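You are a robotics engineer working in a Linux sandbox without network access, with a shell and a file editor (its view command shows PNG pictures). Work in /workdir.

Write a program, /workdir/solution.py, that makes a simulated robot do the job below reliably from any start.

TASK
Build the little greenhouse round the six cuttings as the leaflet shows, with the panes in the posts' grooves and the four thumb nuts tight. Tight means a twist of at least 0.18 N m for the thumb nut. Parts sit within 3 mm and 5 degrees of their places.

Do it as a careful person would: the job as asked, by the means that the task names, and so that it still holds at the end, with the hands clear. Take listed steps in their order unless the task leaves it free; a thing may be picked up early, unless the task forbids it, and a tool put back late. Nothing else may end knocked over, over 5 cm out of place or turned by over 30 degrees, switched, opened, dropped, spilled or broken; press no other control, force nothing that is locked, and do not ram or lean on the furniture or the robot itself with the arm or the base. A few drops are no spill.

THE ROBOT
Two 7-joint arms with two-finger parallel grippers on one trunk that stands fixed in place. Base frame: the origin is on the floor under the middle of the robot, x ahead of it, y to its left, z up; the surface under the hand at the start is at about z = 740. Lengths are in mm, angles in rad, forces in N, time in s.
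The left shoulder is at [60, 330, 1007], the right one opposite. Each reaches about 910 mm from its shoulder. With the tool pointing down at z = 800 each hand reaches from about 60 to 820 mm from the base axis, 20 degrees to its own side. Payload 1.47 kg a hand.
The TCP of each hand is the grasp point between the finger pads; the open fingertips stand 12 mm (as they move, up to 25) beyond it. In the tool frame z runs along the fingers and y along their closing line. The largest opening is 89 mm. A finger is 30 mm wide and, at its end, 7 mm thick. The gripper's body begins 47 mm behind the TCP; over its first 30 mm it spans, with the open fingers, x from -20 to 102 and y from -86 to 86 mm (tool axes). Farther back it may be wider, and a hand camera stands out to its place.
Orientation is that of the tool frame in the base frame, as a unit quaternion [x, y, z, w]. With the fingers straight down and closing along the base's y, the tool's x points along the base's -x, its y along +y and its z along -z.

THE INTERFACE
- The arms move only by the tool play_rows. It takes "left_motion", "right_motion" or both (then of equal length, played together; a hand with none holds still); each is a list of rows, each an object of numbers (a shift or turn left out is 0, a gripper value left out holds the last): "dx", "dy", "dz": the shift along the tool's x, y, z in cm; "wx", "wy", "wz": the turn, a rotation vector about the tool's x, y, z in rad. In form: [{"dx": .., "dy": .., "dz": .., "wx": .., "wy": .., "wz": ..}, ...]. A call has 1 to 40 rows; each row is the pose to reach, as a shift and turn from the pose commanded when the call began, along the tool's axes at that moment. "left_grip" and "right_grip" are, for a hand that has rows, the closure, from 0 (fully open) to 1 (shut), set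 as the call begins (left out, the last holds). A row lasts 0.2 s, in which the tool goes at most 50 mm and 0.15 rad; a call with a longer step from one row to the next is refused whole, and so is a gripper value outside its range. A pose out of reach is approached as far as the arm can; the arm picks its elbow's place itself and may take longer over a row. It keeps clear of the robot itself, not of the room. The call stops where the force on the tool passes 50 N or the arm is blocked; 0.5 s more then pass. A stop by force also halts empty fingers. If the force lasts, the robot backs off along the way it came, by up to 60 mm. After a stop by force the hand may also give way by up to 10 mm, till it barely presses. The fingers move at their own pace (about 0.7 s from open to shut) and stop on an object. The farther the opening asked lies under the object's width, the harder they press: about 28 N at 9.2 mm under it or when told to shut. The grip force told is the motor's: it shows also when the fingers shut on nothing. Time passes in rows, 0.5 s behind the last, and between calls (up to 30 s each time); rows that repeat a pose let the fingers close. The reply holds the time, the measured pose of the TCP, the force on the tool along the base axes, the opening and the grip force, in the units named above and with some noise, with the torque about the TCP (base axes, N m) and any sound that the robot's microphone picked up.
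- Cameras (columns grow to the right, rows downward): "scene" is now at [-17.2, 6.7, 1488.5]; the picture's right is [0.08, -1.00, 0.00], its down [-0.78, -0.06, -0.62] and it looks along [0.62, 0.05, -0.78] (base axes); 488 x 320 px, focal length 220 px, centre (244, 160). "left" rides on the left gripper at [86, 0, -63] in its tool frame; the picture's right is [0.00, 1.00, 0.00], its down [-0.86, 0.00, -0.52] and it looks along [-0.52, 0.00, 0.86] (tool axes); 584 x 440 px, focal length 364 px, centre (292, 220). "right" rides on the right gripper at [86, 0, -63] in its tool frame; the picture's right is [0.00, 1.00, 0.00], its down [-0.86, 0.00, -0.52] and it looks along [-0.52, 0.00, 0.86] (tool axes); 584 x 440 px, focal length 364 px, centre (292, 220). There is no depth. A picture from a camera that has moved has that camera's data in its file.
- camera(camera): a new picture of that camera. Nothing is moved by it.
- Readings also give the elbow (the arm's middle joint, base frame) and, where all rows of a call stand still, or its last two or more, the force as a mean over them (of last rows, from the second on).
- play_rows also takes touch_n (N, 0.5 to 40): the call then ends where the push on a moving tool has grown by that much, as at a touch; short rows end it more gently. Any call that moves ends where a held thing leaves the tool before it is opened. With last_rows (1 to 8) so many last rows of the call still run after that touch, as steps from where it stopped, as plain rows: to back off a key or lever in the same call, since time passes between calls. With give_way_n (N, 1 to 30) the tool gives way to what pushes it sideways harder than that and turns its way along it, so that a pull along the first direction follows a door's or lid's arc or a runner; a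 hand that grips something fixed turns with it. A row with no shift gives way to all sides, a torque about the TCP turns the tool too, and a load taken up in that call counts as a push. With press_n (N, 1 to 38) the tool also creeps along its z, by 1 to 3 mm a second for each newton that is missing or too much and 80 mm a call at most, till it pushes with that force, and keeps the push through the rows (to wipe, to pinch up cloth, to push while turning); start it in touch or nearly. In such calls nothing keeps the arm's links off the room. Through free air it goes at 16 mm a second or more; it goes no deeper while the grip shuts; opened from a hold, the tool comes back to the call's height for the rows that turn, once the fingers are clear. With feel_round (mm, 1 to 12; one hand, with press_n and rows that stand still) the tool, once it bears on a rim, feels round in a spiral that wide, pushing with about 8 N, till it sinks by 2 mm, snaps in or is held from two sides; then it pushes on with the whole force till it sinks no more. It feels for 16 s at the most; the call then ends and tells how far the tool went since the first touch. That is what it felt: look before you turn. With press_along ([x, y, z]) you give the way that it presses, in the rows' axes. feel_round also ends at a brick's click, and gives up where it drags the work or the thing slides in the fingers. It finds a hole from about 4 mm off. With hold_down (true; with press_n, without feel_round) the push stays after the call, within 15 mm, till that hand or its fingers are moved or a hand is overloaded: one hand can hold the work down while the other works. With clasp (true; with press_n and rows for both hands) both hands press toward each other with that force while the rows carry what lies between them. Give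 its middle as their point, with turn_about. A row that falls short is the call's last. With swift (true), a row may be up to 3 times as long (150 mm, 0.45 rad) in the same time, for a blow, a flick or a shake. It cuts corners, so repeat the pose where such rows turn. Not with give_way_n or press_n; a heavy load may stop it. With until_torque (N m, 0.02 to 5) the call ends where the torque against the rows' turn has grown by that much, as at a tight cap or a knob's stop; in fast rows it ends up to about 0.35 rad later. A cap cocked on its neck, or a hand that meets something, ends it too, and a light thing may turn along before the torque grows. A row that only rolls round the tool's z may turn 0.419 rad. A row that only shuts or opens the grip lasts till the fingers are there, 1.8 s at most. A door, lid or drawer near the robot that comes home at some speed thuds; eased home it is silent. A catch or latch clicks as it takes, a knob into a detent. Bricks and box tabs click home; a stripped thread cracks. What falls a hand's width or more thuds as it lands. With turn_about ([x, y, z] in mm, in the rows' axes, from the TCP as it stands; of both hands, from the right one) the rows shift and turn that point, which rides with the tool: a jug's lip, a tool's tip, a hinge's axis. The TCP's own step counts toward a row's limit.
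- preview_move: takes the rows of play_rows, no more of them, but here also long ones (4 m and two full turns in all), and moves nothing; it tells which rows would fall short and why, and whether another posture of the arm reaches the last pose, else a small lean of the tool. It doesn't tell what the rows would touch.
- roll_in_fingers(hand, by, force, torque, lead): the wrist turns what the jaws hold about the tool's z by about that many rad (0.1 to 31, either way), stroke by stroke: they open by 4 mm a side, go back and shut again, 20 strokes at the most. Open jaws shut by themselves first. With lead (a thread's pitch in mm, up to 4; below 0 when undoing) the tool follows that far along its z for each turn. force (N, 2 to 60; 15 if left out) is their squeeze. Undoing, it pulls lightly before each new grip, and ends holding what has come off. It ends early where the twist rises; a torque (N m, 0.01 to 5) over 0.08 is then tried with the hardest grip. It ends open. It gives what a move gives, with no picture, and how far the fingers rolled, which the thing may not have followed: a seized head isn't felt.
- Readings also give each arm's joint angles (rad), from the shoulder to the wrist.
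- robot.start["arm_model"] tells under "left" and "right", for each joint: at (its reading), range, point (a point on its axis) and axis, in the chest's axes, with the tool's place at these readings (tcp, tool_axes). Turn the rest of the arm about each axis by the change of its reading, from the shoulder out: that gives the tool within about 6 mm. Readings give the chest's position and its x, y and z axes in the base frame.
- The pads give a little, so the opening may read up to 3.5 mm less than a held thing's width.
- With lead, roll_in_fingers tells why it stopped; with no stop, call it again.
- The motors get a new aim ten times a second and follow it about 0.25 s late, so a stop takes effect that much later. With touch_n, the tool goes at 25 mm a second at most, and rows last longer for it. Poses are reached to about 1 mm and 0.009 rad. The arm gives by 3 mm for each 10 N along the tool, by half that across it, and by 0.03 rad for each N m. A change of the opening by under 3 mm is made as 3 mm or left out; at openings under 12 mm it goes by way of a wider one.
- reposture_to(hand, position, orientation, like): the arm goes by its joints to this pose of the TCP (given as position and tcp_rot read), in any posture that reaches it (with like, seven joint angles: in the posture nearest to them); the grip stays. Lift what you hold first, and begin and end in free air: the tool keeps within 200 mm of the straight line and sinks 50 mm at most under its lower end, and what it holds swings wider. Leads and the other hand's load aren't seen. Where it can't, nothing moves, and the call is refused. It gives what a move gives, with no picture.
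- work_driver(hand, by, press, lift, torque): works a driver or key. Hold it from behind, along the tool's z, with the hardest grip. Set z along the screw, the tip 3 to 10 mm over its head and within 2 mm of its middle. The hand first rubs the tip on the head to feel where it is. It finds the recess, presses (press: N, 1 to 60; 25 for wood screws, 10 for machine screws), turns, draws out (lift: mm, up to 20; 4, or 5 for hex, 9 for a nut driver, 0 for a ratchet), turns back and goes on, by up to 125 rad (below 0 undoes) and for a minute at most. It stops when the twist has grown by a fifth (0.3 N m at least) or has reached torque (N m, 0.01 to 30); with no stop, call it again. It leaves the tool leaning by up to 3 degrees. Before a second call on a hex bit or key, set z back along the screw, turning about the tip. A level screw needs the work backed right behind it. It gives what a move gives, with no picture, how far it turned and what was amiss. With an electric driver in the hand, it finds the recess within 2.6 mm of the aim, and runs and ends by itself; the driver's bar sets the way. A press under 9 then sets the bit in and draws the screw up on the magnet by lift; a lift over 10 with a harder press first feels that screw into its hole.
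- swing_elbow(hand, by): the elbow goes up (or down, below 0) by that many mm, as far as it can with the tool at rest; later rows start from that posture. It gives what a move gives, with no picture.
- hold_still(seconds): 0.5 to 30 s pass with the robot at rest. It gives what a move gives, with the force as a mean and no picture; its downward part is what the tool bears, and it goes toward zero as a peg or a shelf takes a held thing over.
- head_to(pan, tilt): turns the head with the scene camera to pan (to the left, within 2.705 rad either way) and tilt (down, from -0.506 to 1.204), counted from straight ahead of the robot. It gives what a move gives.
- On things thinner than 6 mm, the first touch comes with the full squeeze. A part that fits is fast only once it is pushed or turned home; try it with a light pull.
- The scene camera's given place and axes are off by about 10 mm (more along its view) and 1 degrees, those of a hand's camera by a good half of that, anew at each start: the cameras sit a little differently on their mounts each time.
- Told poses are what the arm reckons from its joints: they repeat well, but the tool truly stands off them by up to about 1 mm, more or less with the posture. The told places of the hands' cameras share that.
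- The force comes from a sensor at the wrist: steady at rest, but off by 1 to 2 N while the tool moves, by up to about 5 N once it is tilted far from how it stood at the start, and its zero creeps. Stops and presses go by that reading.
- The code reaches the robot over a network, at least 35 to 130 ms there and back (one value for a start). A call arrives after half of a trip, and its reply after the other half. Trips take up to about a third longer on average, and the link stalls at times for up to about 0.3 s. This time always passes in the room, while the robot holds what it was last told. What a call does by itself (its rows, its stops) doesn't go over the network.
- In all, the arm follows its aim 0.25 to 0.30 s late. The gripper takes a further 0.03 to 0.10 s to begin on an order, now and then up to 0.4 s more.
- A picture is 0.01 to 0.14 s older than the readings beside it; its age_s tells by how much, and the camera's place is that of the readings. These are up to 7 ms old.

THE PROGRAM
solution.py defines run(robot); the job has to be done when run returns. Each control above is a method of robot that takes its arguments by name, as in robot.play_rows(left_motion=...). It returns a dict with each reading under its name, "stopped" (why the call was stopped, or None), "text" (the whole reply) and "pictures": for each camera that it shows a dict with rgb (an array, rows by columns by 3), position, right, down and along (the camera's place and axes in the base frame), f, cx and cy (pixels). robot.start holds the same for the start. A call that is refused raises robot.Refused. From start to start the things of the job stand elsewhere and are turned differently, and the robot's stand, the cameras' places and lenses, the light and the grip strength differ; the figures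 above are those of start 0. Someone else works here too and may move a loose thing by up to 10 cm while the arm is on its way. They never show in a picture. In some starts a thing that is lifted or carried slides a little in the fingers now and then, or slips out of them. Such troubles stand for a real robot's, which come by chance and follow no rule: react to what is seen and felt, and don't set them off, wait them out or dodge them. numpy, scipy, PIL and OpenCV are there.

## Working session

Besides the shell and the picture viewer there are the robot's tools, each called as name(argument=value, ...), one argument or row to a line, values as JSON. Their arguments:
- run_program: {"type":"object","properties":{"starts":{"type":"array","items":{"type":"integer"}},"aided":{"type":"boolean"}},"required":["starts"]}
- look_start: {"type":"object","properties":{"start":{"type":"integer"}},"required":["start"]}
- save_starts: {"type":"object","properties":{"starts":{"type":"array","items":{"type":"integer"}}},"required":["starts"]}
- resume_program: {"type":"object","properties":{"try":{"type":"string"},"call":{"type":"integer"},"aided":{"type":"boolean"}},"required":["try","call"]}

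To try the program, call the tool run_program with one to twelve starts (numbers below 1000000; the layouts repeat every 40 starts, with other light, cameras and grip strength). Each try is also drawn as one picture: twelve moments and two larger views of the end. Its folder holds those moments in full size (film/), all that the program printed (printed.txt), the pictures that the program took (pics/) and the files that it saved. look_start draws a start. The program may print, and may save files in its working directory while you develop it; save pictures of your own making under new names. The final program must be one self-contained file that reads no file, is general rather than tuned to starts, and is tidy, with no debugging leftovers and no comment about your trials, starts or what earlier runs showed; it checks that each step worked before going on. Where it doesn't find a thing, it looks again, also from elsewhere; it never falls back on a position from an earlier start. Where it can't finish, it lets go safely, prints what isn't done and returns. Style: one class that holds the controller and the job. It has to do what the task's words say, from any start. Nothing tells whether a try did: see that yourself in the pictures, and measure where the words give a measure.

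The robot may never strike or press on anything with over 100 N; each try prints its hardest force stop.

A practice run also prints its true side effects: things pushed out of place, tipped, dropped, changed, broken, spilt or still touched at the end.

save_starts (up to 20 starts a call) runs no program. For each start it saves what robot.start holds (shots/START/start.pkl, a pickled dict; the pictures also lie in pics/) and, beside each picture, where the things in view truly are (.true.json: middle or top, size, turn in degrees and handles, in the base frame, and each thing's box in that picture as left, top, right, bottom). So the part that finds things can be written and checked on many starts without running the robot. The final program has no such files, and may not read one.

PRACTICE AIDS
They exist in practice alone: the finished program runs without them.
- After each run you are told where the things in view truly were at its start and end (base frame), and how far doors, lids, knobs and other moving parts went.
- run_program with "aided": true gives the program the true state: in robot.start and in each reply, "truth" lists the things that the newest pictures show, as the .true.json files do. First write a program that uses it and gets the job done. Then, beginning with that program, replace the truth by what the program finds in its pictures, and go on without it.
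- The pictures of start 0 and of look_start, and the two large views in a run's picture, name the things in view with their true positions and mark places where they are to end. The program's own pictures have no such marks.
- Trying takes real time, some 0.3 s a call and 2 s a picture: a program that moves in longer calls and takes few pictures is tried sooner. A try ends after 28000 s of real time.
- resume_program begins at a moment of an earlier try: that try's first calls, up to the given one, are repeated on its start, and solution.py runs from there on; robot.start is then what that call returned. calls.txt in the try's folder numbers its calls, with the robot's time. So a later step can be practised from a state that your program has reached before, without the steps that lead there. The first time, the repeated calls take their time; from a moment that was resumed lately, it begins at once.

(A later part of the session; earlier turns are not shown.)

```bash
cd /workdir; cat src/a_geo.py src/b_parts.py
```

```text
"""Builds the little greenhouse round the six cuttings, in the leaflet's order.

Poses are 4x4 matrices in the robot's base frame; lengths are in mm and angles in degrees.
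Every part has its origin in the middle of its underside, with z up.
"""
import itertools
from types import SimpleNamespace

import cv2
import numpy as np
from numpy.linalg import inv, norm
from scipy.optimize import least_squares
from scipy.spatial.transform import Rotation


# ---------------------------------------------------------------- poses

def at(x=0.0, y=0.0, z=0.0):
    T = np.eye(4)
    T[:3, 3] = x, y, z
    return T


def step(shift, turn):
    """The pose of a shift and a rotation vector in rad."""
    T = at(*shift)
    T[:3, :3] = cv2.Rodrigues(np.array(turn, float))[0]
    return T


def rot(axis, angle):
    return step((0, 0, 0), np.radians(angle) * np.eye(3)['xyz'.index(axis)])


def turn_of(T):
    return Rotation.from_matrix(T[:3, :3]).as_rotvec()


def carry(T, points):
    return np.asarray(points, float) @ T[:3, :3].T + T[:3, 3]


def unit(v):
    return v / np.maximum(norm(v, axis=-1, keepdims=True), 1e-9)


def dot(a, b):
    return (a * b).sum(-1)


def bearing(v):
    return np.degrees(np.arctan2(v[1], v[0]))


def wrap(angle, period=360.0):
    return (angle + period / 2) % period - period / 2


def tilt_of(T):
    return np.degrees(np.arccos(np.clip(T[2, 2], -1, 1)))


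def apart(A, B):
    return norm(A[:3, 3] - B[:3, 3])


def swing_twist(T):
    """Splits an orientation into a level rotation vector (rad) that follows a turn about z."""
    z = T[:3, 2]
    swing = unit(np.array([-z[1], z[0], 0.0])) * np.radians(tilt_of(T))
    return swing, bearing((step((0, 0, 0), -swing) @ T)[:, 0])


def about(point, T):
    """The motion T made about a point instead of the origin."""
    return at(*point) @ T @ at(*np.negative(point))


def levelled(T, z):
    """The upright pose at height z that is nearest to T."""
    return at(T[0, 3], T[1, 3], z) @ rot('z', swing_twist(T)[1])


# ---------------------------------------------------------------- solids, as sets of boxes

def solid(*spans):
    """Boxes from (x0, x1, y0, y1, z0, z1); each has the rows middle, three axes, half sizes."""
    spans = np.array(spans, float).reshape(-1, 3, 2)
    boxes = np.tile(np.eye(5, 3, -1), (len(spans), 1, 1))
    boxes[:, 0] = spans.mean(2)
    boxes[:, 4] = abs(spans[..., 1] - spans[..., 0]) / 2
    return boxes


def block(hx, hy, z0, z1, x=0.0, y=0.0):
    return x - hx, x + hx, y - hy, y + hy, z0, z1


def moved(T, boxes):
    """The boxes carried by one pose, or by each of a stack of poses."""
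    T = np.reshape(T, (-1, 4, 4))
    out = np.tile(boxes, (len(T), 1, 1, 1))
    out[:, :, :4] = np.einsum('nij,mkj->nmki', T[:, :3, :3], boxes[:, :4])
    out[:, :, 0] += T[:, None, :3, 3]
    return out.reshape(-1, 5, 3)


def joined(*solids):
    return np.concatenate([solid(), *solids])


def extents(boxes):
    return np.einsum('nki,nk->ni', abs(boxes[:, 1:4]), boxes[:, 4])


def gaps(first, second, enough=30.0):
    """How far each box of the first solid is from the second, up to enough; below 0 where they overlap."""
    least = np.full(len(first), float(enough))
    spare = abs(first[:, None, 0] - second[:, 0]) - extents(first)[:, None] - extents(second)
    i, j = np.nonzero(spare.max(2) < enough)
    if len(i):
        a, b = first[i], second[j]
        crossed = np.cross(a[:, 1:4, None], b[:, None, 1:4]).reshape(-1, 9, 3)
        axes = unit(np.concatenate([a[:, 1:4], b[:, 1:4], crossed], 1))
        spread = sum(dot(abs(axes @ s[:, 1:4].transpose(0, 2, 1)), s[:, None, 4]) for s in (a, b))
        between = abs(dot(axes, (a[:, 0] - b[:, 0])[:, None])) - spread
        np.minimum.at(least, i, np.where(norm(axes, axis=2) > 0.5, between, -np.inf).max(1))
    return least


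def gap(first, second, enough=30.0):
    return gaps(first, second, enough).min()


def shrunk(boxes, by):
    return boxes - by * (np.arange(5) == 4)[:, None]


def hidden(eye, points, boxes, swell):
    """Which points lie behind the swollen boxes as seen from the eye."""
    start = np.einsum('mki,mi->mk', boxes[:, 1:4], eye - boxes[:, 0])
    way = np.einsum('mki,ni->nmk', boxes[:, 1:4], points - eye) + 1e-9
    half = np.maximum(boxes[:, 4] + swell, 0.1)
    a, b = (-half - start) / way, (half - start) / way
    enter, leave = np.minimum(a, b).max(2), np.maximum(a, b).min(2)
    return ((enter < leave) & (enter < 1) & (leave > 0)).any(1)


# ---------------------------------------------------------------- the robot

SIDES = {'left': 1, 'right': -1}
SHOULDERS = {hand: np.array([60.0, 330.0 * side, 1007.0]) for hand, side in SIDES.items()}
UPPER_ARM, FOREARM, FOREARM_KINK = 297.7, 351.2, np.radians(12.75)
WRIST_OFFSET, WRIST_TO_TCP = 76.0, 247.0
OPEN = 88.7
DOWN = np.diag([1.0, -1.0, -1.0, 1.0])       # fingers down, with the hand's camera on the far side
SLANT = 31.15
LENS = at(86.2, 0, -63.3) @ rot('y', -SLANT) @ rot('z', 90)       # a hand's camera in the tool's frame
NADIR = rot('z', -90) @ DOWN                 # a camera that looks down, with the far side on top


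def fingertip(opening):
    """How far the fingers end beyond the TCP."""
    return np.interp(opening, [0, 13, 27, 45, 67, OPEN], [24.5, 25.3, 25.0, 23.6, 19.7, 12.3])


def fingers(opening):
    tip, y = fingertip(opening), opening / 2
    marks, thick = np.maximum(tip - np.array([0, 13.5, 42, 51, 55, 61, 67, 80]), -50), (7, 12.5, 15.5, 19, 25, 32, 42)
    return solid(*[(-15, 15, side * y, side * (y + thick[k]), marks[k + 1], marks[k])
                   for side in (1, -1) for k in range(7)])


def gripper(opening):
    return joined(fingers(opening), solid(
        block(16, 58 + 28 * opening / OPEN, -115, -47), block(27, 52, -80, -47),
        block(37, 52, -150, -80), block(50, 54, -290, -150),
        (-60, -30, -20, 20, -120, -80), (73, 105, -17, 17, -90, -48), (30, 90, -12, 12, -150, -85)))


def arm_state(hand, poses):
    """Spare reach, wrist bend, wrist roll and wrist place of an arm with its elbow up."""
    poses = np.reshape(poses, (-1, 4, 4))
    z = poses[:, :3, 2]
    flange = poses[:, :3, 3] - WRIST_TO_TCP * z - SHOULDERS[hand]
    outward = unit(flange - dot(flange, z)[:, None] * z)
    spare = UPPER_ARM + FOREARM - norm(flange - WRIST_OFFSET * outward, axis=1)
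    for _ in range(3):
        wrist = flange - WRIST_OFFSET * outward
        span, line = norm(wrist, axis=1, keepdims=True), unit(wrist)
        up = unit([0, 0, 1] - line[:, 2:] * line)
        cosine = (FOREARM ** 2 + span ** 2 - UPPER_ARM ** 2) / (2 * FOREARM * span)
        dip = np.arccos(np.clip(cosine, -1, 1)) + FOREARM_KINK
        forearm = line * np.cos(dip) - up * np.sin(dip)
        outward = unit(forearm - dot(forearm, z)[:, None] * z)
    bend = np.degrees(np.arccos(dot(forearm, z))) * np.sign(dot(outward, flange))
    roll = np.degrees(np.arctan2(dot(np.cross(poses[:, :3, 0], outward), z), dot(poses[:, :3, 0], outward)))
    return spare, bend, roll, wrist + SHOULDERS[hand]


def strain(hand, poses):
    """How awkward each pose is for the arm; infinite at or near a joint's limit."""
    spare, bend, roll, _ = arm_state(hand, poses)
    within = (spare > 5) & (spare < 380) & (bend > 22) & (bend < 158) & (abs(roll) < 145)
    return np.where(within, (np.maximum(0, 35 - spare) / 30) ** 2 + (roll / 120) ** 4, np.inf)


def reaches(hand, poses):
    return bool(np.isfinite(strain(hand, poses)).all())


def glide(hand, A, B, stride=45.0, turn=7.5, roll=None):
    """Poses from A to B: straight, and turning the way round that keeps the wrist in its range."""
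    swings, headings = [], []
    for T, near in ((A, roll), (B, None)):
        swing, heading = swing_twist(T @ DOWN)
        near = arm_state(hand, T)[2][0] if near is None else near
        near += bearing(T[:3, 3] - SHOULDERS[hand])
        swings.append(swing)
        headings.append(near + wrap(heading - near))
    angle = np.hypot(np.degrees(norm(swings[1] - swings[0])), headings[1] - headings[0])
    count = max(1, int(np.ceil(max(apart(A, B) / stride, angle / turn))))
    return np.array([step(A[:3, 3] * (1 - t) + B[:3, 3] * t, swings[0] * (1 - t) + swings[1] * t)
                     @ rot('z', headings[0] * (1 - t) + headings[1] * t) @ DOWN
                     for t in np.arange(1, count + 1) / count])


# ---------------------------------------------------------------- the parts

BOARD_Z, TABLE_Z = 749.0, 740.0
BOARD_CHROMA = (-0.13, -0.06)
LEAFLET_LEAN, LEAFLET_HEIGHT = 20.0, 235.0
UP = np.array([0.0, 0.0, 1.0])
CORNERS = [(75, 103), (75, -103), (-75, 103), (-75, -103)]
POCKETS = [(x, y) for x in (31, -31) for y in (0, 58, -58)]
POT_HEIGHT = 40.0
POCKET_FLOOR, POST_FLOOR, BASE_TOP, WALL_TOP, ROD_TIP = 14.0, 17.0, 22.0, 117.0, 138.0


def furniture(low, high):
    """The board between two corners and the table, with room left for whatever stands beside the board."""
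    beside = [(low[0], high[0], rim + way * far, rim + way * 500, TABLE_Z, TABLE_Z + height)
              for way, rim in ((-1, low[1]), (1, high[1])) for far, height in ((58, 9), (98, 61), (122, 101))]
    return solid((low[0], high[0], low[1], high[1], 0, BOARD_Z), (low[0] - 20, 1500, -1500, 1500, 0, TABLE_Z), *beside)


def edge(a, b, face, other, radius=0.0, spacing=4.0):
    """Samples of a straight edge: point, direction, its two faces' normals, radius if round, and a mark."""
    a, b = np.array(a, float), np.array(b, float)
    count = max(1, round(norm(b - a) / spacing))
    t = (np.arange(count)[:, None] + 0.5) / count
    return np.c_[a + (b - a) * t, np.tile([*unit(b - a), *face, *other, radius, 0], (count, 1))]


def vivid(*edges):
    """Marks edges whose part is brighter or redder than what lies beside it."""
    return np.c_[np.vstack(edges)[:, :13], np.ones(sum(map(len, edges)))]


def carried(T, edges):
    """The edges of a part that has the pose T."""
    ways = (edges[:, 3:12].reshape(-1, 3, 3) @ T[:3, :3].T).reshape(-1, 9)
    return np.c_[carry(T, edges[:, :3]), ways, edges[:, 12:]]


def outline(corners, z, face=UP, spacing=4.0, flare=0.0):
    """The edges round a level face; corners run anticlockwise round a solid, clockwise round a hole."""
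    rows = []
    for (xa, ya), (xb, yb) in zip(corners, np.roll(corners, -1, 0)):
        wall = unit(np.array([yb - ya, xa - xb, 0.0])) - flare * UP
        rows.append(edge((xa, ya, z), (xb, yb, z), face, wall, spacing=spacing))
    return np.vstack(rows)


def oblong(hx, hy, x=0.0, y=0.0):
    return np.array([(-hx, -hy), (hx, -hy), (hx, hy), (-hx, hy)]) + (x, y)


def ring(radius, count, x=0.0, y=0.0):
    """A polygon whose sides touch the circle."""
    angle = np.arange(count) * 2 * np.pi / count
    return np.c_[np.cos(angle), np.sin(angle)] * radius / np.cos(np.pi / count) + (x, y)


def flanks(a, b, radius, spacing, face=(0, 0, 0), other=(0, 0, 0)):
    """Both outlines of a round bar from a to b."""
    return np.vstack([edge(a, b, face, other, side * radius, spacing) for side in (1, -1)])


def uprights(hx, hy, z0, z1, spacing):
    return np.vstack([edge((sx * hx, sy * hy, z0), (sx * hx, sy * hy, z1), (sx, 0, 0), (0, sy, 0), spacing=spacing)
                      for sx in (1, -1) for sy in (1, -1)])


def skin(corners, profile, pieces=1):
    """Patches (middle, outward area) of the surface that an outline sweeps along a profile of (scale, z)."""
    corners = np.vstack([np.linspace(a, b, pieces, endpoint=False) for a, b in zip(corners, np.roll(corners, -1, 0))])
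    grid = np.array([np.c_[scale * corners, np.full(len(corners), z)] for scale, z in profile])
    a, b, c, d = grid[:-1], np.roll(grid[:-1], -1, 1), np.roll(grid[1:], -1, 1), grid[1:]
    return np.concatenate([(a + b + c + d) / 4, np.cross(c - a, d - b) / 2], 2).reshape(-1, 6)


def base_edges():
    rows = [outline(oblong(96, 124), BASE_TOP, spacing=5)]
    rows += [outline(oblong(20.4, 20.4, x, y)[::-1], BASE_TOP, spacing=8) for x, y in POCKETS]
    for x, y in CORNERS:
        rows.append(outline(oblong(12.7, 12.7, x, y)[::-1], BASE_TOP, spacing=8))
        rows.append(flanks((x, y, BASE_TOP + 10), (x, y, ROD_TIP - 2), 3.0, 8))
    return np.vstack(rows)


def post_edges():
    top = [(-12, -12), (12, -12), (12, -2.4), (6.5, -2.4), (6.5, 2.4), (12, 2.4), (12, 12),
           (2.4, 12), (2.4, 6.5), (-2.4, 6.5), (-2.4, 12), (-12, 12)]
    rows = [vivid(outline(top, 100, spacing=2.5), outline(ring(3.75, 10)[::-1], 100)),
            outline(oblong(12, 12), 0, -UP), uprights(12, 12, 2, 98, 8)]
    for lip in (2.4, -2.4):
        rows.append(edge((12, lip, 2), (12, lip, 98), (1, 0, 0), (1, 0, 0), spacing=12))
        rows.append(edge((lip, 12, 2), (lip, 12, 98), (0, 1, 0), (0, 1, 0), spacing=12))
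    return np.vstack(rows)


def rounded(half, corner):
    """A square with rounded corners and sides that bulge a little."""
    side = half - 0.25
    points = np.outer(1j ** np.arange(4), [half, side + (half - corner) * 1j, (side - 0.29 * corner) * (1 + 1j),
                                           half - corner + side * 1j]).ravel()
    return np.c_[points.real, points.imag]


def pot_edges():
    rim = rounded(23.1, 5.5)
    inner = outline(0.93 * rim[::-1], POT_HEIGHT)
    inner[:, 9:12] = UP + 1e-3 * inner[:, 9:12]
    rows = [outline(rim, POT_HEIGHT), inner, outline(rounded(17.5, 3.7), 0, -UP, flare=0.12)]
    for x, y in itertools.product((1, -1), repeat=2):
        rows.append(flanks((13.9 * x, 13.9 * y, 3), (17.7 * x, 17.7 * y, 34), 3.7, 4, (x, 0, -0.12), (0, y, -0.12)))
    return vivid(*rows)


def pot_skins():
    rim = 23 * np.array([(1, -0.88), (1, 0), (1, 0.88), (0.88, 1), (0, 1), (-0.88, 1)])
    rim = np.vstack([rim, -rim])
    wall = [(0, 0), (0.4, 0), (0.65, 0), (0.76, 0), (0.79, 5), (0.84, 15), (0.9, 26), (0.95, 36), (1, 40), (0.91, 40)]
    return {'clay': skin(rim, wall, 2), 'soil': skin(rim, [(0.91, 40), (0.75, 40), (0.45, 40), (0, 40)], 2)}


def pane_corners(half):
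    """The short edges across a pane's corners, which tell its place when it is seen edge-on."""
    return np.vstack([edge((side * half, -0.6, z), (side * half, 0.6, z), (side, 0, 0), UP, spacing=0.3)
                      for side in (1, -1) for z in (3, 94)])


def pane_edges(half):
    return vivid(*[edge((2 - half, side * 1.5, 94), (half - 2, side * 1.5, 94), UP, (0, side, 0), spacing=6)
                   for side in (1, -1)], uprights(half, 1.5, 4, 90, 6))


def holder_edges(half):
    """The two pairs of blocks between which a pane stands on the board."""
    return vivid(*[outline(oblong(8, 4, x * half, y), 22, spacing=3) for x in (2 / 3, -2 / 3) for y in (6, -6)])


def rod_edges():
    """The end of a rod that stands out of the roof, with the origin at its tip."""
    return np.vstack([flanks((0, 0, -11), (0, 0, -1), 3.0, 1.0), outline(ring(3.0, 12), 0)])


def roof_edges():
    rows = [outline(oblong(90, 118), 10, spacing=6), outline(oblong(34, 8), 32, spacing=5)]
    rows += [outline(oblong(60, 38.2, 0, y)[::-1], 10, spacing=7) for y in (49, -49)]
    rows += [outline(ring(4.1, 10, x, y)[::-1], 10) for x, y in CORNERS]
    return np.vstack(rows)


def nut_edges():
    return np.vstack([outline(ring(13.2, 24), 13), vivid(outline(ring(3.1, 10)[::-1], 13)),
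                      outline(ring(13.2, 24), 3, -UP), flanks((0, 0, 3), (0, 0, 13), 13.2, 3.5)])


def finger_edges():
    """The outlines of the open fingers, in the tool's frame."""
    rows = []
    for side in (1, -1):
        pad, back = side * OPEN / 2, side * (OPEN / 2 + 7.7)
        rows += [edge((-10, pad, 10.7), (11, pad, 10.7), (0, -side, 0), UP, spacing=2),
                 edge((-14.4, pad, 7), (-14.4, pad, -7), (0, -side, 0), (-1, 0, 0), spacing=1.5),
                 edge((15, back, -3), (15, back, 9), (1, 0, 0), (0, side, 0), spacing=1.5),
                 edge((15, pad + 3 * side, 10.7), (15, pad + 6 * side, 10.7), (1, 0, 0), UP, spacing=0.75)]
    return np.vstack(rows)


def grip(point, side, lean, width, cost=0.0, depth=12.0, shift=0.0, skew=np.eye(4)):
    """A way to hold a part: the tool turned to a side and leaning, its tips a depth beyond the point.

    The tool may come at the part askew, and the closing pads then turn it square.
    """
    tool = at(*point) @ rot('z', side) @ rot('y', -lean) @ DOWN @ at(x=shift, z=depth - fingertip(width))
    return SimpleNamespace(tool=about(point, skew) @ tool, in_hand=inv(tool), width=width, lean=lean,
                           cost=cost + (lean / 20) ** 2)


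def pot_grips():
    sides = range(0, 360, 90)
    square = itertools.product(sides, range(-80, 81, 5), (18, 11))
    askew = itertools.product(sides, range(0, 66, 5), (0, 12, -12, 24, -24), (0, 12, -12))
    return ([grip((0, 0, POT_HEIGHT), side, lean, 46.0, (18 - depth) / 10, depth) for side, lean, depth in square]
            + [grip((0, 0, POT_HEIGHT), side, lean, 46.0, 1.5 + (turn / 12) ** 2 + abs(shift) / 6, 11, shift, rot('z', turn))
               for side, lean, turn, shift in askew if turn or shift])


def post_grips():
    return [grip((0, 0, 76), side, lean, 24.0) for side in range(0, 360, 90) for lean in range(-80, 81, 5)]


def pane_grips(half):
    """Grips on the top edge from which the hand's camera sees one end of the pane."""
    grips = []
    for side, lean, slant in itertools.product((0, 180), range(-10, 41, 5), (0, 5, -5, 10, -10, 16, -16, 21, -21)):
        depth = 20 if abs(slant) <= 5 else 14 if abs(slant) <= 10 else 9
        for offset in range(-30, 51, 10):
            point = (offset * (1 - side / 90), 0, 94 + 12 - depth)
            way = grip(point, side, lean, 3.0, (slant / 5) ** 2 + (offset / 30) ** 2, skew=rot('x', slant))
            end = carry(inv(LENS) @ way.in_hand @ rot('z', side), [(half, 0, 0), (half, 0, 94)])
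            if (end[:, 1] > -0.53 * end[:, 2]).all():
                grips.append(way)
    return grips


def roof_grips():
    return [grip((0, 0, 25 + 15 * np.sin(np.radians(abs(lean)))), side, lean, *((16.0, 0.0), (68.0, 1.0))[side // 90 % 2])
            for side in range(0, 360, 90) for lean in range(-30, 31, 5)]


def nut_grips():
    return [grip((0, 0, 8), side, lean, 26.5, abs(lean) / 10 + abs(shift) / 7 + (6 - depth) / 3, depth, shift)
            for side in range(0, 360, 15) for lean in (0, 5, 10, 15, 20, 30, -10, -20, -30)
            for depth in (6, 3) for shift in (0, 7, -7)]


def kind(name, top, edges, boxes, **more):
    """A sort of part with its top face's height, its edges and its solid; also

    seats: where its sort belongs on the base; turns: those that leave it the same;
    entry and above: how far over its seat it may first touch, and is clear of its neighbours;
    signs, enough: the edges by which it is found on the board, and the support that they need;
    colour, skins: its colour as a whole and patch by patch; grips: the ways to hold it;
    held: the edges by which it is measured in the fingers, each with the slack that they settle.
    """
    usual = dict(signs=edges, enough=0.45, held=[(edges, (4, 0.5, 4, 0.5, 6, 0.5))])
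    return SimpleNamespace(name=name, top=top, edges=edges, solid=solid(*boxes), **{**usual, **more})


def pane_kind(name, half, seats):
    edges, corners = pane_edges(half), pane_corners(half)
    return kind(name, 94, np.vstack([edges, corners]), [block(half, 1.5, 0, 94)], seats=seats, turns=(0, 180),
                entry=95, above=127, enough=0.3, signs=np.vstack([edges, holder_edges(half)]), grips=pane_grips(half),
                held=[(corners, (2, 0.01, 2, 0.01, 3, 0.01)), (edges, (0.01, 0.5, 0.01, 0.5, 0.01, 0.5))])


BASE = kind('base', BASE_TOP, base_edges(),
            [block(96, 124, 0, BASE_TOP)] + [block(3, 3, BASE_TOP, ROD_TIP, x, y) for x, y in CORNERS])
POT = kind('cutting', POT_HEIGHT, pot_edges(),
           [block(19.8, 19.8, 0, 20), block(23, 23, 20, POT_HEIGHT), block(13, 13, POT_HEIGHT, 84)],
           seats=[at(x, y, POCKET_FLOOR) for x, y in POCKETS], turns=range(0, 360, 90),
           entry=BASE_TOP - POCKET_FLOOR, above=60, grips=pot_grips(), enough=0.36,
           colour='pot', skins=pot_skins())
POST = kind('post', 100, post_edges(), [block(12, 12, 0, 100)],
            seats=[at(x, y, POST_FLOOR) @ rot('z', turn) for (x, y), turn in zip(CORNERS, (180, 90, -90, 0))],
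            turns=(0,), entry=ROD_TIP - POST_FLOOR, above=ROD_TIP - POST_FLOOR + 14, grips=post_grips(), colour='white',
            skins={'white': skin(oblong(12, 12), [(0, 0), *((1, z) for z in range(0, 101, 10)), (0, 100)], 4)})
SHORT_PANE = pane_kind('short pane', 67.5, [at(0, y, BASE_TOP) for y in (103, -103)])
LONG_PANE = pane_kind('long pane', 95.5, [at(x, 0, BASE_TOP) @ rot('z', 90) for x in (75, -75)])
ROOF = kind('roof', 10, roof_edges(), [block(90, 118, 0, 10), block(34, 8, 10, 32)], seats=[at(z=WALL_TOP)],
            turns=(0, 180), entry=ROD_TIP - WALL_TOP, above=ROD_TIP - WALL_TOP + 14, grips=roof_grips())
NUT = kind('thumb nut', 13, nut_edges(), [block(12.5, 12.5, 0, 13)],
           seats=[at(x, y, WALL_TOP + 10) for x, y in CORNERS], turns=range(0, 360, 15), entry=11, above=26,
           grips=nut_grips(), held=[(nut_edges(), (4, 0.5, 0.01, 0.5, 0.5, 0.5))], colour='brass',
           skins={'brass': skin(ring(13.2, 20), [(0.2, 0), (0.5, 0), (0.5, 3), (0.8, 3), (1, 3), (1, 6), (1, 10),
                                                 (1, 13), (0.8, 13), (0.5, 13), (0.2, 13)])})
PANES = (SHORT_PANE, LONG_PANE)
STEPS = (POT, POST, SHORT_PANE, LONG_PANE, ROOF, NUT)
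ROD_EDGES, FINGER_EDGES = rod_edges(), finger_edges()
RIB_GRIPS = [grip((x, y, POCKET_FLOOR + 2 + 15 * np.sin(np.radians(lean))), side + turn, lean, width, cost, 0)
             for places, side, width, cost in (([(0, 0), (0, 58), (0, -58)], 90, 21.2, 0),
                                               (list(itertools.product((31, -31), (29, -29))), 0, 17.2, 1))
             for x, y in places for turn in (0, 180) for lean in (0, 5)]
BACK_OFF, LIFT, RELEASE = 55.0, 32.0, 5.5
ENTERED = {'cutting': 4.5, 'post': 6.0, 'short pane': 8.0, 'long pane': 8.0, 'roof': 6.0, 'thumb nut': 0.0}
ROUND = [(1, 0), (1, 1), (0, 1), (-1, 1), (-1, 0), (-1, -1), (0, -1), (1, -1), (1, 0), (0, 0), (0, 0)]
PROBES = [(0, 0), (0, 0), (1, 0), (-1, 0), (0, 1), (0, -1), (2, 0), (-2, 0), (1, 1), (-1, -1), (1, -1), (-1, 1)]
```

```bash
cd /workdir; cat src/c_sight.py
```

```text
# ---------------------------------------------------------------- pictures

def make_view(picture, mount, balance=1.0):
    """A picture with its camera's pose, its gradients and the fingers that stand in it."""
    told = at(*picture['position'])
    axes = np.array([picture['right'], picture['down'], picture['along']]).T
    told[:3, :3] = Rotation.from_matrix(axes).as_matrix()
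    image = cv2.GaussianBlur(np.asarray(picture['rgb'], np.float32), (0, 0), 0.7) * np.float32(balance)
    return SimpleNamespace(image=image, told=told, pose=told @ mount, f=float(picture['f']), fingers=solid(),
                           centre=np.array([picture['cx'], picture['cy']]) - 0.5, slopes=slopes(image))


def slopes(image):
    return [cv2.Sobel(image, cv2.CV_32F, dx, 1 - dx, scale=0.125) for dx in (1, 0)]


def project(view, points):
    """Pixels and depths of points."""
    q = (points - view.pose[:3, 3]) @ view.pose[:3, :3]
    depth = np.maximum(q[..., 2], 1.0)
    return q[..., :2] / depth[..., None] * view.f + view.centre, depth


def in_frame(view, pixels, border=3):
    return ((pixels > border) & (pixels < np.array(view.image.shape[1::-1]) - 1 - border)).all(-1)


def sample(image, pixels):
    pixels = np.asarray(pixels, np.float32)
    return cv2.remap(image, pixels[..., 0], pixels[..., 1], cv2.INTER_LINEAR)


def facing(eye, edges, T):
    """Edge samples as seen from the eye: places, directions, ways out of the part, and which show."""
    sight = unit(carry(inv(T), eye) - edges[:, :3])
    along, face, other, radius = edges[:, 3:6], edges[:, 6:9], edges[:, 9:12], edges[:, 12:13]
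    flank = unit(np.cross(along, sight)) * radius
    shown = np.where(radius[:, 0] == 0, np.maximum(dot(face, sight), dot(other, sight)) > 0.03,
                     np.minimum(dot(face, flank), dot(other, flank)) >= 0)
    out = np.where(radius == 0, np.cross(along, face) * np.sign(dot(np.cross(along, face), other))[:, None], flank)
    out = np.where((radius == 0) & (dot(face, sight)[:, None] < 0), face, out)
    turn = T[:3, :3].T
    return carry(T, edges[:, :3] + flank), along @ turn, out @ turn, shown & (abs(dot(along, sight)) < 0.99)


def find_edges(view, edges, T, blockers, reach):
    """For the edge samples in sight: where the picture has edges within reach px across them."""
    eye = view.pose[:3, 3]
    points, along, out, shown = facing(eye, edges, T)
    pixels, depth = project(view, points)
    shown &= in_frame(view, pixels) & (depth > 25)
    shown[shown] = ~hidden(eye, points[shown], joined(blockers, view.fingers), 1.2)
    if not shown.any():
        return None
    points, pixels = points[shown], pixels[shown]
    along, out = (unit(project(view, points + 0.1 * way[shown])[0] - pixels) for way in (along, out))
    across = along[:, ::-1] * (-1, 1)
    across[dot(across, out) < 0] *= -1
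    offsets = np.arange(-reach - 0.5, reach + 0.6, 0.5)
    grid = pixels[:, None] + across[:, None] * offsets[:, None]
    gx, gy = (sum(sample(g, grid + k * along[:, None]) for k in (-1, 0, 1)) / 3 for g in view.slopes)
    rise, drift = (gx * way[:, None, :1] + gy * way[:, None, 1:] for way in (across, along))
    steep = norm(rise, axis=2)
    fits = (edges[shown, 13:] == 0) | (rise.sum(2) < 0) | (rise[..., 0] < rise[..., 1] - 0.1 * steep)
    fits &= (steep > 2.0) & (steep > 1.5 * norm(drift, axis=2))
    a, b, c = steep[:, :-2], steep[:, 1:-1], steep[:, 2:]
    where = offsets[1:-1] + 0.25 * (a - c) / np.minimum(a - 2 * b + c, -1e-6)
    return SimpleNamespace(view=view, local=carry(inv(T), points), across=across, shown=shown,
                           found=dot(pixels, across)[:, None] + where,
                           strength=(fits[:, 1:-1] & (b > a) & (b >= c)) * b / (b + 5.0))


def fit(views, edges, T, slack, blockers, reaches_px=(8, 5, 3, 2), prior=None):
    """The pose near T at which the edges lie on the pictures' edges, and the share of them that do.

    slack is how far the pose may be from the prior, along (mm) and about (degrees) its own axes.
    """
    prior = T if prior is None else prior
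    stiffness = np.diag(1 / (np.array(slack) * np.repeat([1, np.pi / 180], 3)) ** 2)
    hits = total = 0
    for reach in reaches_px:
        sights = [s for s in (find_edges(view, edges, T, blockers, reach) for view in views) if s]
        for scale in np.linspace(0.5, 0.25, 4) * reach:
            off = inv(prior) @ T
            normal, pull = stiffness.copy(), stiffness @ np.r_[off[:3, 3], turn_of(off)]
            hits = total = 0
            for s in sights:
                pixels, depth = project(s.view, carry(T, s.local))
                misses = dot(pixels, s.across)[:, None] - s.found
                weights = s.strength / (1 + (misses / scale) ** 2) ** 2
                best = np.arange(len(misses)), weights.argmax(1)
                miss, weight = misses[best], weights[best]
                rate = np.c_[s.across * s.view.f, -dot(s.across, pixels - s.view.centre)] / depth[:, None]
                rate = rate @ s.view.pose[:3, :3].T @ T[:3, :3]
                rate = np.c_[rate, np.cross(s.local, rate)]
                normal += rate.T @ (rate * weight[:, None])
                pull += rate.T @ (weight * miss)
                hits += (s.strength[best] * (abs(miss) < 1.0)).sum()
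                total += len(miss)
            change = -np.linalg.solve(normal, pull)
            T = T @ step(change[:3], change[3:])
    return T, hits / max(total, 20)


def chroma(image):
    """Log ratios of red to green and of green to blue."""
    logs = np.log(image + 8.0)
    return logs[..., 0] - logs[..., 1], logs[..., 1] - logs[..., 2]


def white_balance(views, base):
    """Gains for red, green and blue that give the board round the base its own colour."""
    points = carry(base, [(x, y, 0) for x in range(-180, 140, 10) for y in range(-220, 221, 10) if abs(y) > 140 or x < -110])
    colours = []
    for view in views:
        pixels = project(view, points)[0]
        colours.append(sample(view.image, pixels[None])[0, in_frame(view, pixels)])
    red, yellow = np.median(chroma(np.vstack(colours)), axis=1) - BOARD_CHROMA
    return np.exp(1.08 * np.array([-red, 0, yellow], np.float32))


def plan_view(view, image, corner, size, pitch):
    """The image laid on a level plane: row i and column j lie at corner + pitch * (i, j, 0)."""
    camera = np.array([[view.f, 0, view.centre[0]], [0, view.f, view.centre[1]], [0, 0, 1]])
    plane = np.array([[0, pitch, 0], [pitch, 0, 0], corner - view.pose[:3, 3]]).T
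    return cv2.warpPerspective(image, camera @ view.pose[:3, :3].T @ plane, (int(size[1]), int(size[0])),
                               flags=cv2.INTER_LINEAR | cv2.WARP_INVERSE_MAP)


def clear_mask(view, boxes=solid()):
    """1 where the picture is covered neither by the hand's own fingers nor by the boxes."""
    mask = np.ones(view.image.shape[:2], np.float32)
    signs = np.array(list(itertools.product((1, -1), repeat=3)))
    for box in joined(view.fingers, boxes):
        pixels, depth = project(view, box[0] + (signs * (box[4] + 2)) @ box[1:4])
        if depth.max() > 20:
            cv2.fillConvexPoly(mask, cv2.convexHull(np.clip(pixels, -5000, 5000).astype(np.int32)), 0)
    return mask


def match_top(views, edges, z, low, high, turns, pitch):
    """How well the level edges fit at each turn and each place between low and high."""
    size = np.ceil((np.array(high) - low) / pitch)
    corner = np.array([*low, z])
    field, cover = 0, 0
    for view in views:
        gx, gy = slopes(plan_view(view, view.image, corner, size, pitch))
        seen = cv2.erode(plan_view(view, clear_mask(view), corner, size, pitch), np.ones((5, 5))) > 0.99
        field = field + seen * ((gy + 1j * gx) ** 2).sum(2) / ((gx ** 2 + gy ** 2).sum(2) + 60)
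        cover = cover + seen
    field = field / np.maximum(cover, min(len(views), 2))
    field = [cv2.GaussianBlur(part.astype(np.float32), (0, 0), 0.8) for part in (field.real, field.imag)]
    points, along = edges[:, 0] + 1j * edges[:, 1], edges[:, 3] + 1j * edges[:, 4]
    half = int(abs(points).max() / pitch) + 2
    scores = []
    for turn in np.exp(1j * np.radians(turns)):
        kernel = np.zeros((2 * half + 1,) * 2, complex)
        cells = np.round(points * turn / pitch)
        np.add.at(kernel, (cells.real.astype(int) + half, cells.imag.astype(int) + half), -(along * turn) ** 2)
        scores.append(sum(cv2.filter2D(f, -1, k / len(points), borderType=cv2.BORDER_CONSTANT)
                          for f, k in zip(field, (kernel.real, kernel.imag))))
    return np.array(scores)


def peaks(score, count, radius):
    """The highest cells of a map that lie at least radius cells apart."""
    score = score.astype(np.float32)
    for _ in range(count):
        i, j = np.unravel_index(score.argmax(), score.shape)
        if score[i, j] <= 0:
            return
        yield i, j
        cv2.circle(score, (int(j), int(i)), int(radius), 0, -1)


def top_guesses(views, sort, low, high, turns, pitch, count):
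    """Upright poses on the board at which the outlines of the part's upward faces show best."""
    level = sort.signs[(sort.signs[:, 8] == 1) & (sort.signs[:, 5] == 0)]
    scores = sum(match_top(views, level[level[:, 2] == z], BOARD_Z + z, low, high, turns, pitch)
                 * np.mean(level[:, 2] == z) for z in np.unique(level[:, 2]))
    return [at(low[0] + i * pitch, low[1] + j * pitch, BOARD_Z) @ rot('z', turns[scores[:, i, j].argmax()])
            for i, j in peaks(scores.max(0), count, 20 / pitch)]


def colour_mask(view, colour):
    """How much each pixel looks like that colour, from 0 to 1, with a half where it can't be told."""
    red, yellow = chroma(view.image)
    pot, white = np.minimum(red - 0.2, red - yellow + 0.03), np.minimum(red + 0.05, 0.12 - np.maximum(red, yellow))
    like = {'board': lambda: np.minimum(-0.02 - red, 0.06 - yellow),
            'pot': lambda: pot,
            'clay': lambda: np.minimum(red - 0.25, red - yellow - 0.08),
            'soil': lambda: np.maximum(np.minimum(pot, 0.1 - red + yellow), np.minimum(white, 0)),
            'brass': lambda: np.where(view.image[..., 1] > 245, 0, np.minimum(yellow - red - 0.3, yellow - 0.45)),
            'white': lambda: white}[colour]()
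    return np.clip(0.5 + 10 * like, 0, 1).astype(np.float32)


def colour_map(views, colour, corner, size, pitch, known=solid()):
    """The share of the views that show the colour at each place of a level plane, known things aside."""
    total = cover = 0
    for view in views:
        clear = clear_mask(view, known)
        total = total + plan_view(view, colour_mask(view, colour) * clear, corner, size, pitch)
        cover = cover + plan_view(view, clear, corner, size, pitch)
    return total / np.maximum(cover, 1)


def colour_guesses(views, sort, low, high, known):
    """Places between low and high with a spot of the part's colour and size that isn't a known thing."""
    width = 2 * sort.solid[0, 4, 0]
    corner, pitch = np.array([*low, BOARD_Z + 0.4 * width]), 2.0
    share = colour_map(views, sort.colour, corner, np.ceil((np.array(high) - low) / pitch), pitch, known)
    near, far = (cv2.GaussianBlur(share, (0, 0), width * spread / pitch) for spread in (0.25, 0.8))
    places = [corner + (i * pitch, j * pitch, 0) for i, j in peaks(near - far - 0.15, 12, 1.3 * width / pitch)]
    return [place for place in places if seeing(views, place)]


def evidence(views, sort, known):
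    """For each view and each colour of the part: 1 where the picture has it, -1 where not, 0 where unknown."""
    return [(view, patches, cv2.GaussianBlur((2 * colour_mask(view, colour) - 1) * clear_mask(view, known), (0, 0), 1.5))
            for view in views for colour, patches in sort.skins.items()]


def coverage(signs, turns, places):
    """For each pose: the area of the part that has the right colour less the rest, and the area in sight."""
    score = area = 0
    for view, patches, sign in signs:
        points, normals = (np.float32(patches[:, k:k + 3] @ turns.transpose(0, 2, 1)) for k in (0, 3))
        points += places[:, None]
        shown = np.maximum(0, np.einsum('hni,hi->hn', normals, unit(view.pose[:3, 3] - places)))
        values = sample(sign, project(view, points)[0])
        score, area = score + dot(shown, values), area + dot(shown, values != 0)
    return score, area


def likeness(signs, T):
    """How well the part's colours show in that pose, from -1 to 1."""
    score, area = coverage(signs, T[None, :3, :3], T[None, :3, 3])
    return score[0] / max(area[0], 100)


def tumble_guesses(signs, sort, place, random):
    """Poses near the place, turned any way, in which the part covers its colours best."""
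    middle = sort.top / 2 * UP

    def rate(turns, places):
        return coverage(signs, turns.as_matrix(), places - turns.apply(middle))[0]

    turns, places = Rotation.random(1500, random_state=random), place + random.normal(0, (12, 12, 8), (1500, 3))
    place = places[np.argsort(-rate(turns, places))[:20]].mean(0)
    places = place + random.normal(0, 3, (1500, 3))
    for spread in (3.0, 2.0, 1.5, 1.0, 0.6, 0.3, 0.0):
        axes, order, leaders = turns.apply(UP), np.argsort(-rate(turns, places)), []
        while len(order) and len(leaders) < 10:
            leaders.append(order[0])
            order = order[axes[order] @ axes[order[0]] < 0.8]
        again = np.repeat(leaders, 60 if spread else 1)
        jolt = spread * (np.arange(len(again)) % 60 > 0)[:, None]
        turns = Rotation.from_rotvec(0.07 * jolt * random.normal(size=(len(again), 3))) * turns[again]
        places = places[again] + jolt * random.normal(size=(len(again), 3))
    return [step(p, w) @ at(*-middle) for p, w in zip(places[:3], turns[:3].as_rotvec())]


def fit_tumbled(views, sort, place, known, blockers, random):
    """The pose of a part near the place that may lie any way, and how well it shows."""
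    signs, fits = evidence(views, sort, known), []
    for T in tumble_guesses(signs, sort, place, random):
        T, support = fit(views, sort.edges, T, (2, 2, 2, 5, 5, 5), blockers, (6, 4, 3, 2))
        fits.append((T, support, likeness(signs, T)))
    return max(fits, key=lambda found: found[1] + found[2])


def spot_base(view):
    """Rough places of the base in the scene picture: wooden oblongs with the blue board round them."""
    corner, pitch = np.array([300.0, -600.0, BOARD_Z + 12]), 4.0
    warm = plan_view(view, sum(chroma(view.image)), corner, (175, 300), pitch)
    wood, blue = (np.clip(0.5 + 8 * (way * (warm - np.median(warm)) - 0.12), 0, 1) for way in (1, -1))
    inner, outer = (62, 48), (82, 68)
    share = np.prod(inner) / np.prod(outer)
    border = (cv2.blur(blue, outer) - share * cv2.blur(blue, inner)) / (1 - share)
    return [at(corner[0] + i * pitch, corner[1] + j * pitch, BOARD_Z)
            for i, j in peaks(cv2.blur(wood, inner) * border - 0.12, 2, 50)]


def solve_mount(views, sightings):
    """The camera's offset on its mount, from several sightings of the base and from the open fingers.

    Also gives the base's pose and how well the sightings agree, in mm.
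    """
    marks = np.array([(x, y, z) for x, y in CORNERS for z in (BASE_TOP, 80)])
    tips = np.array([(0, OPEN / 2, 8), (0, -OPEN / 2, 8)])
    in_camera = [carry(inv(view.pose) @ T, marks) for view, T in zip(views, sightings)]
    first = levelled(sightings[0], BOARD_Z)
    slack = np.array([7, 7, 7, 0.012, 0.012, 0.012, 100, 100, 0.7, 0.002, 0.002, 1])

    def misses(x, tips_seen):
        mount, places = step(x[:3], x[3:6]), carry(first @ step(x[6:9], x[9:]), marks)
        rows = [np.ravel(carry(view.told @ mount, q) - places) / 1.5 for view, q in zip(views, in_camera)]
        if tips_seen is not None:
            rows.append(np.ravel(carry(LENS @ mount, tips_seen) - tips) / 0.05)
        return np.concatenate([x / slack] + rows)

    best = least_squares(misses, np.zeros(12), x_scale=slack, loss='soft_l1', args=(None,))
    lens = LENS @ step(best.x[:3], best.x[3:6])
    from_tool = [SimpleNamespace(**{**vars(view), 'pose': lens, 'fingers': solid()}) for view in views]
    T, support = fit(from_tool, FINGER_EDGES, at(), (1, 1, 1, 0.3, 0.3, 0.3), solid(), (8, 6, 3, 2))
    if support > 0.5:
        best = least_squares(misses, best.x, x_scale=slack, args=(carry(inv(lens) @ T, tips),))
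    return step(best.x[:3], best.x[3:6]), first @ step(best.x[6:9], best.x[9:]), 1.5 * best.fun[12:].std()


def seeing(views, point, count=5):
    """The nearest views that have the point in clear sight."""
    def clear(view):
        return in_frame(view, project(view, point)[0], 20) and not hidden(view.pose[:3, 3], point[None], view.fingers, 6)[0]
    return sorted(filter(clear, views), key=lambda view: norm(view.pose[:3, 3] - point))[:count]


def fit_part(views, sort, T, blockers, upright):
    """Fits a part that stands on the board, or one that may lie any way."""
    slack = (6, 6, 0.7, 0.3, 0.3, 10) if upright else (6, 6, 6, 15, 15, 15)
    return fit(seeing(views, carry(T, sort.top / 2 * UP)), sort.signs, T, slack, blockers, (5, 3, 2))


def standing(views, sort, low, high, known, blockers):
    """Poses and support of all between low and high that looks like that sort of part standing upright."""
    count = len(sort.seats) + 4
    if sort is POT or sort is NUT:
        guesses = []
        for place in colour_guesses(views, sort, low, high, known):
            near, turns = seeing(views, place), range(0, 90, 6) if sort is POT else [0]
            guesses += [T for T in top_guesses(near, sort, place[:2] - 45, place[:2] + 45, turns, 1.0, 2)
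                        if norm(T[:2, 3] - place[:2]) < 20]
    elif sort is POST:
        guesses = [T @ rot('z', turn) for T in top_guesses(views, sort, low, high, range(0, 90, 8), 1.0, count)
                   for turn in range(0, 360, 90)]
    else:
        guesses = top_guesses(views, sort, low, high, range(0, 180, 2), 2.0, count)
    return sorted((fit_part(views, sort, T, blockers, True) for T in guesses), key=lambda found: -found[1])


def survey_board(views, base):
    """The board's lowest and highest corner, and the solid that the leaflet behind the base takes up."""
    pitch, corner = 4.0, base[:3, 3] - (400, 700, 0)
    share = colour_map(views, 'board', corner, (200, 350), pitch)
    blue = cv2.morphologyEx((share > 0.5).astype(np.uint8), cv2.MORPH_OPEN, np.ones((5, 5)))
    labels = cv2.connectedComponents(blue, connectivity=4)[1]
    board = labels == np.bincount(labels[50:150, 100:250].ravel())[1:].argmax() + 1
    rows, columns = (np.nonzero(board.sum(axis) > 15)[0] for axis in (1, 0))
    low, high = (corner[:2] + pitch * np.array([rows[k], columns[k]]) for k in (0, -1))
    foot = 125 + np.argmax(share[127:, 150:200].mean(1) < 0.4)
    strip = np.nonzero(board[foot + 5:foot + 12].mean(0) > 0.5)[0]
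    right, left = strip[strip < 175].max(initial=100), strip[strip > 175].min(initial=250)
    leaning = at(corner[0] + pitch * foot, corner[1], BOARD_Z) @ rot('y', LEAFLET_LEAN)
    return low, high, moved(leaning, solid((-2, 150, pitch * right, pitch * left, -20, LEAFLET_HEIGHT)))
```

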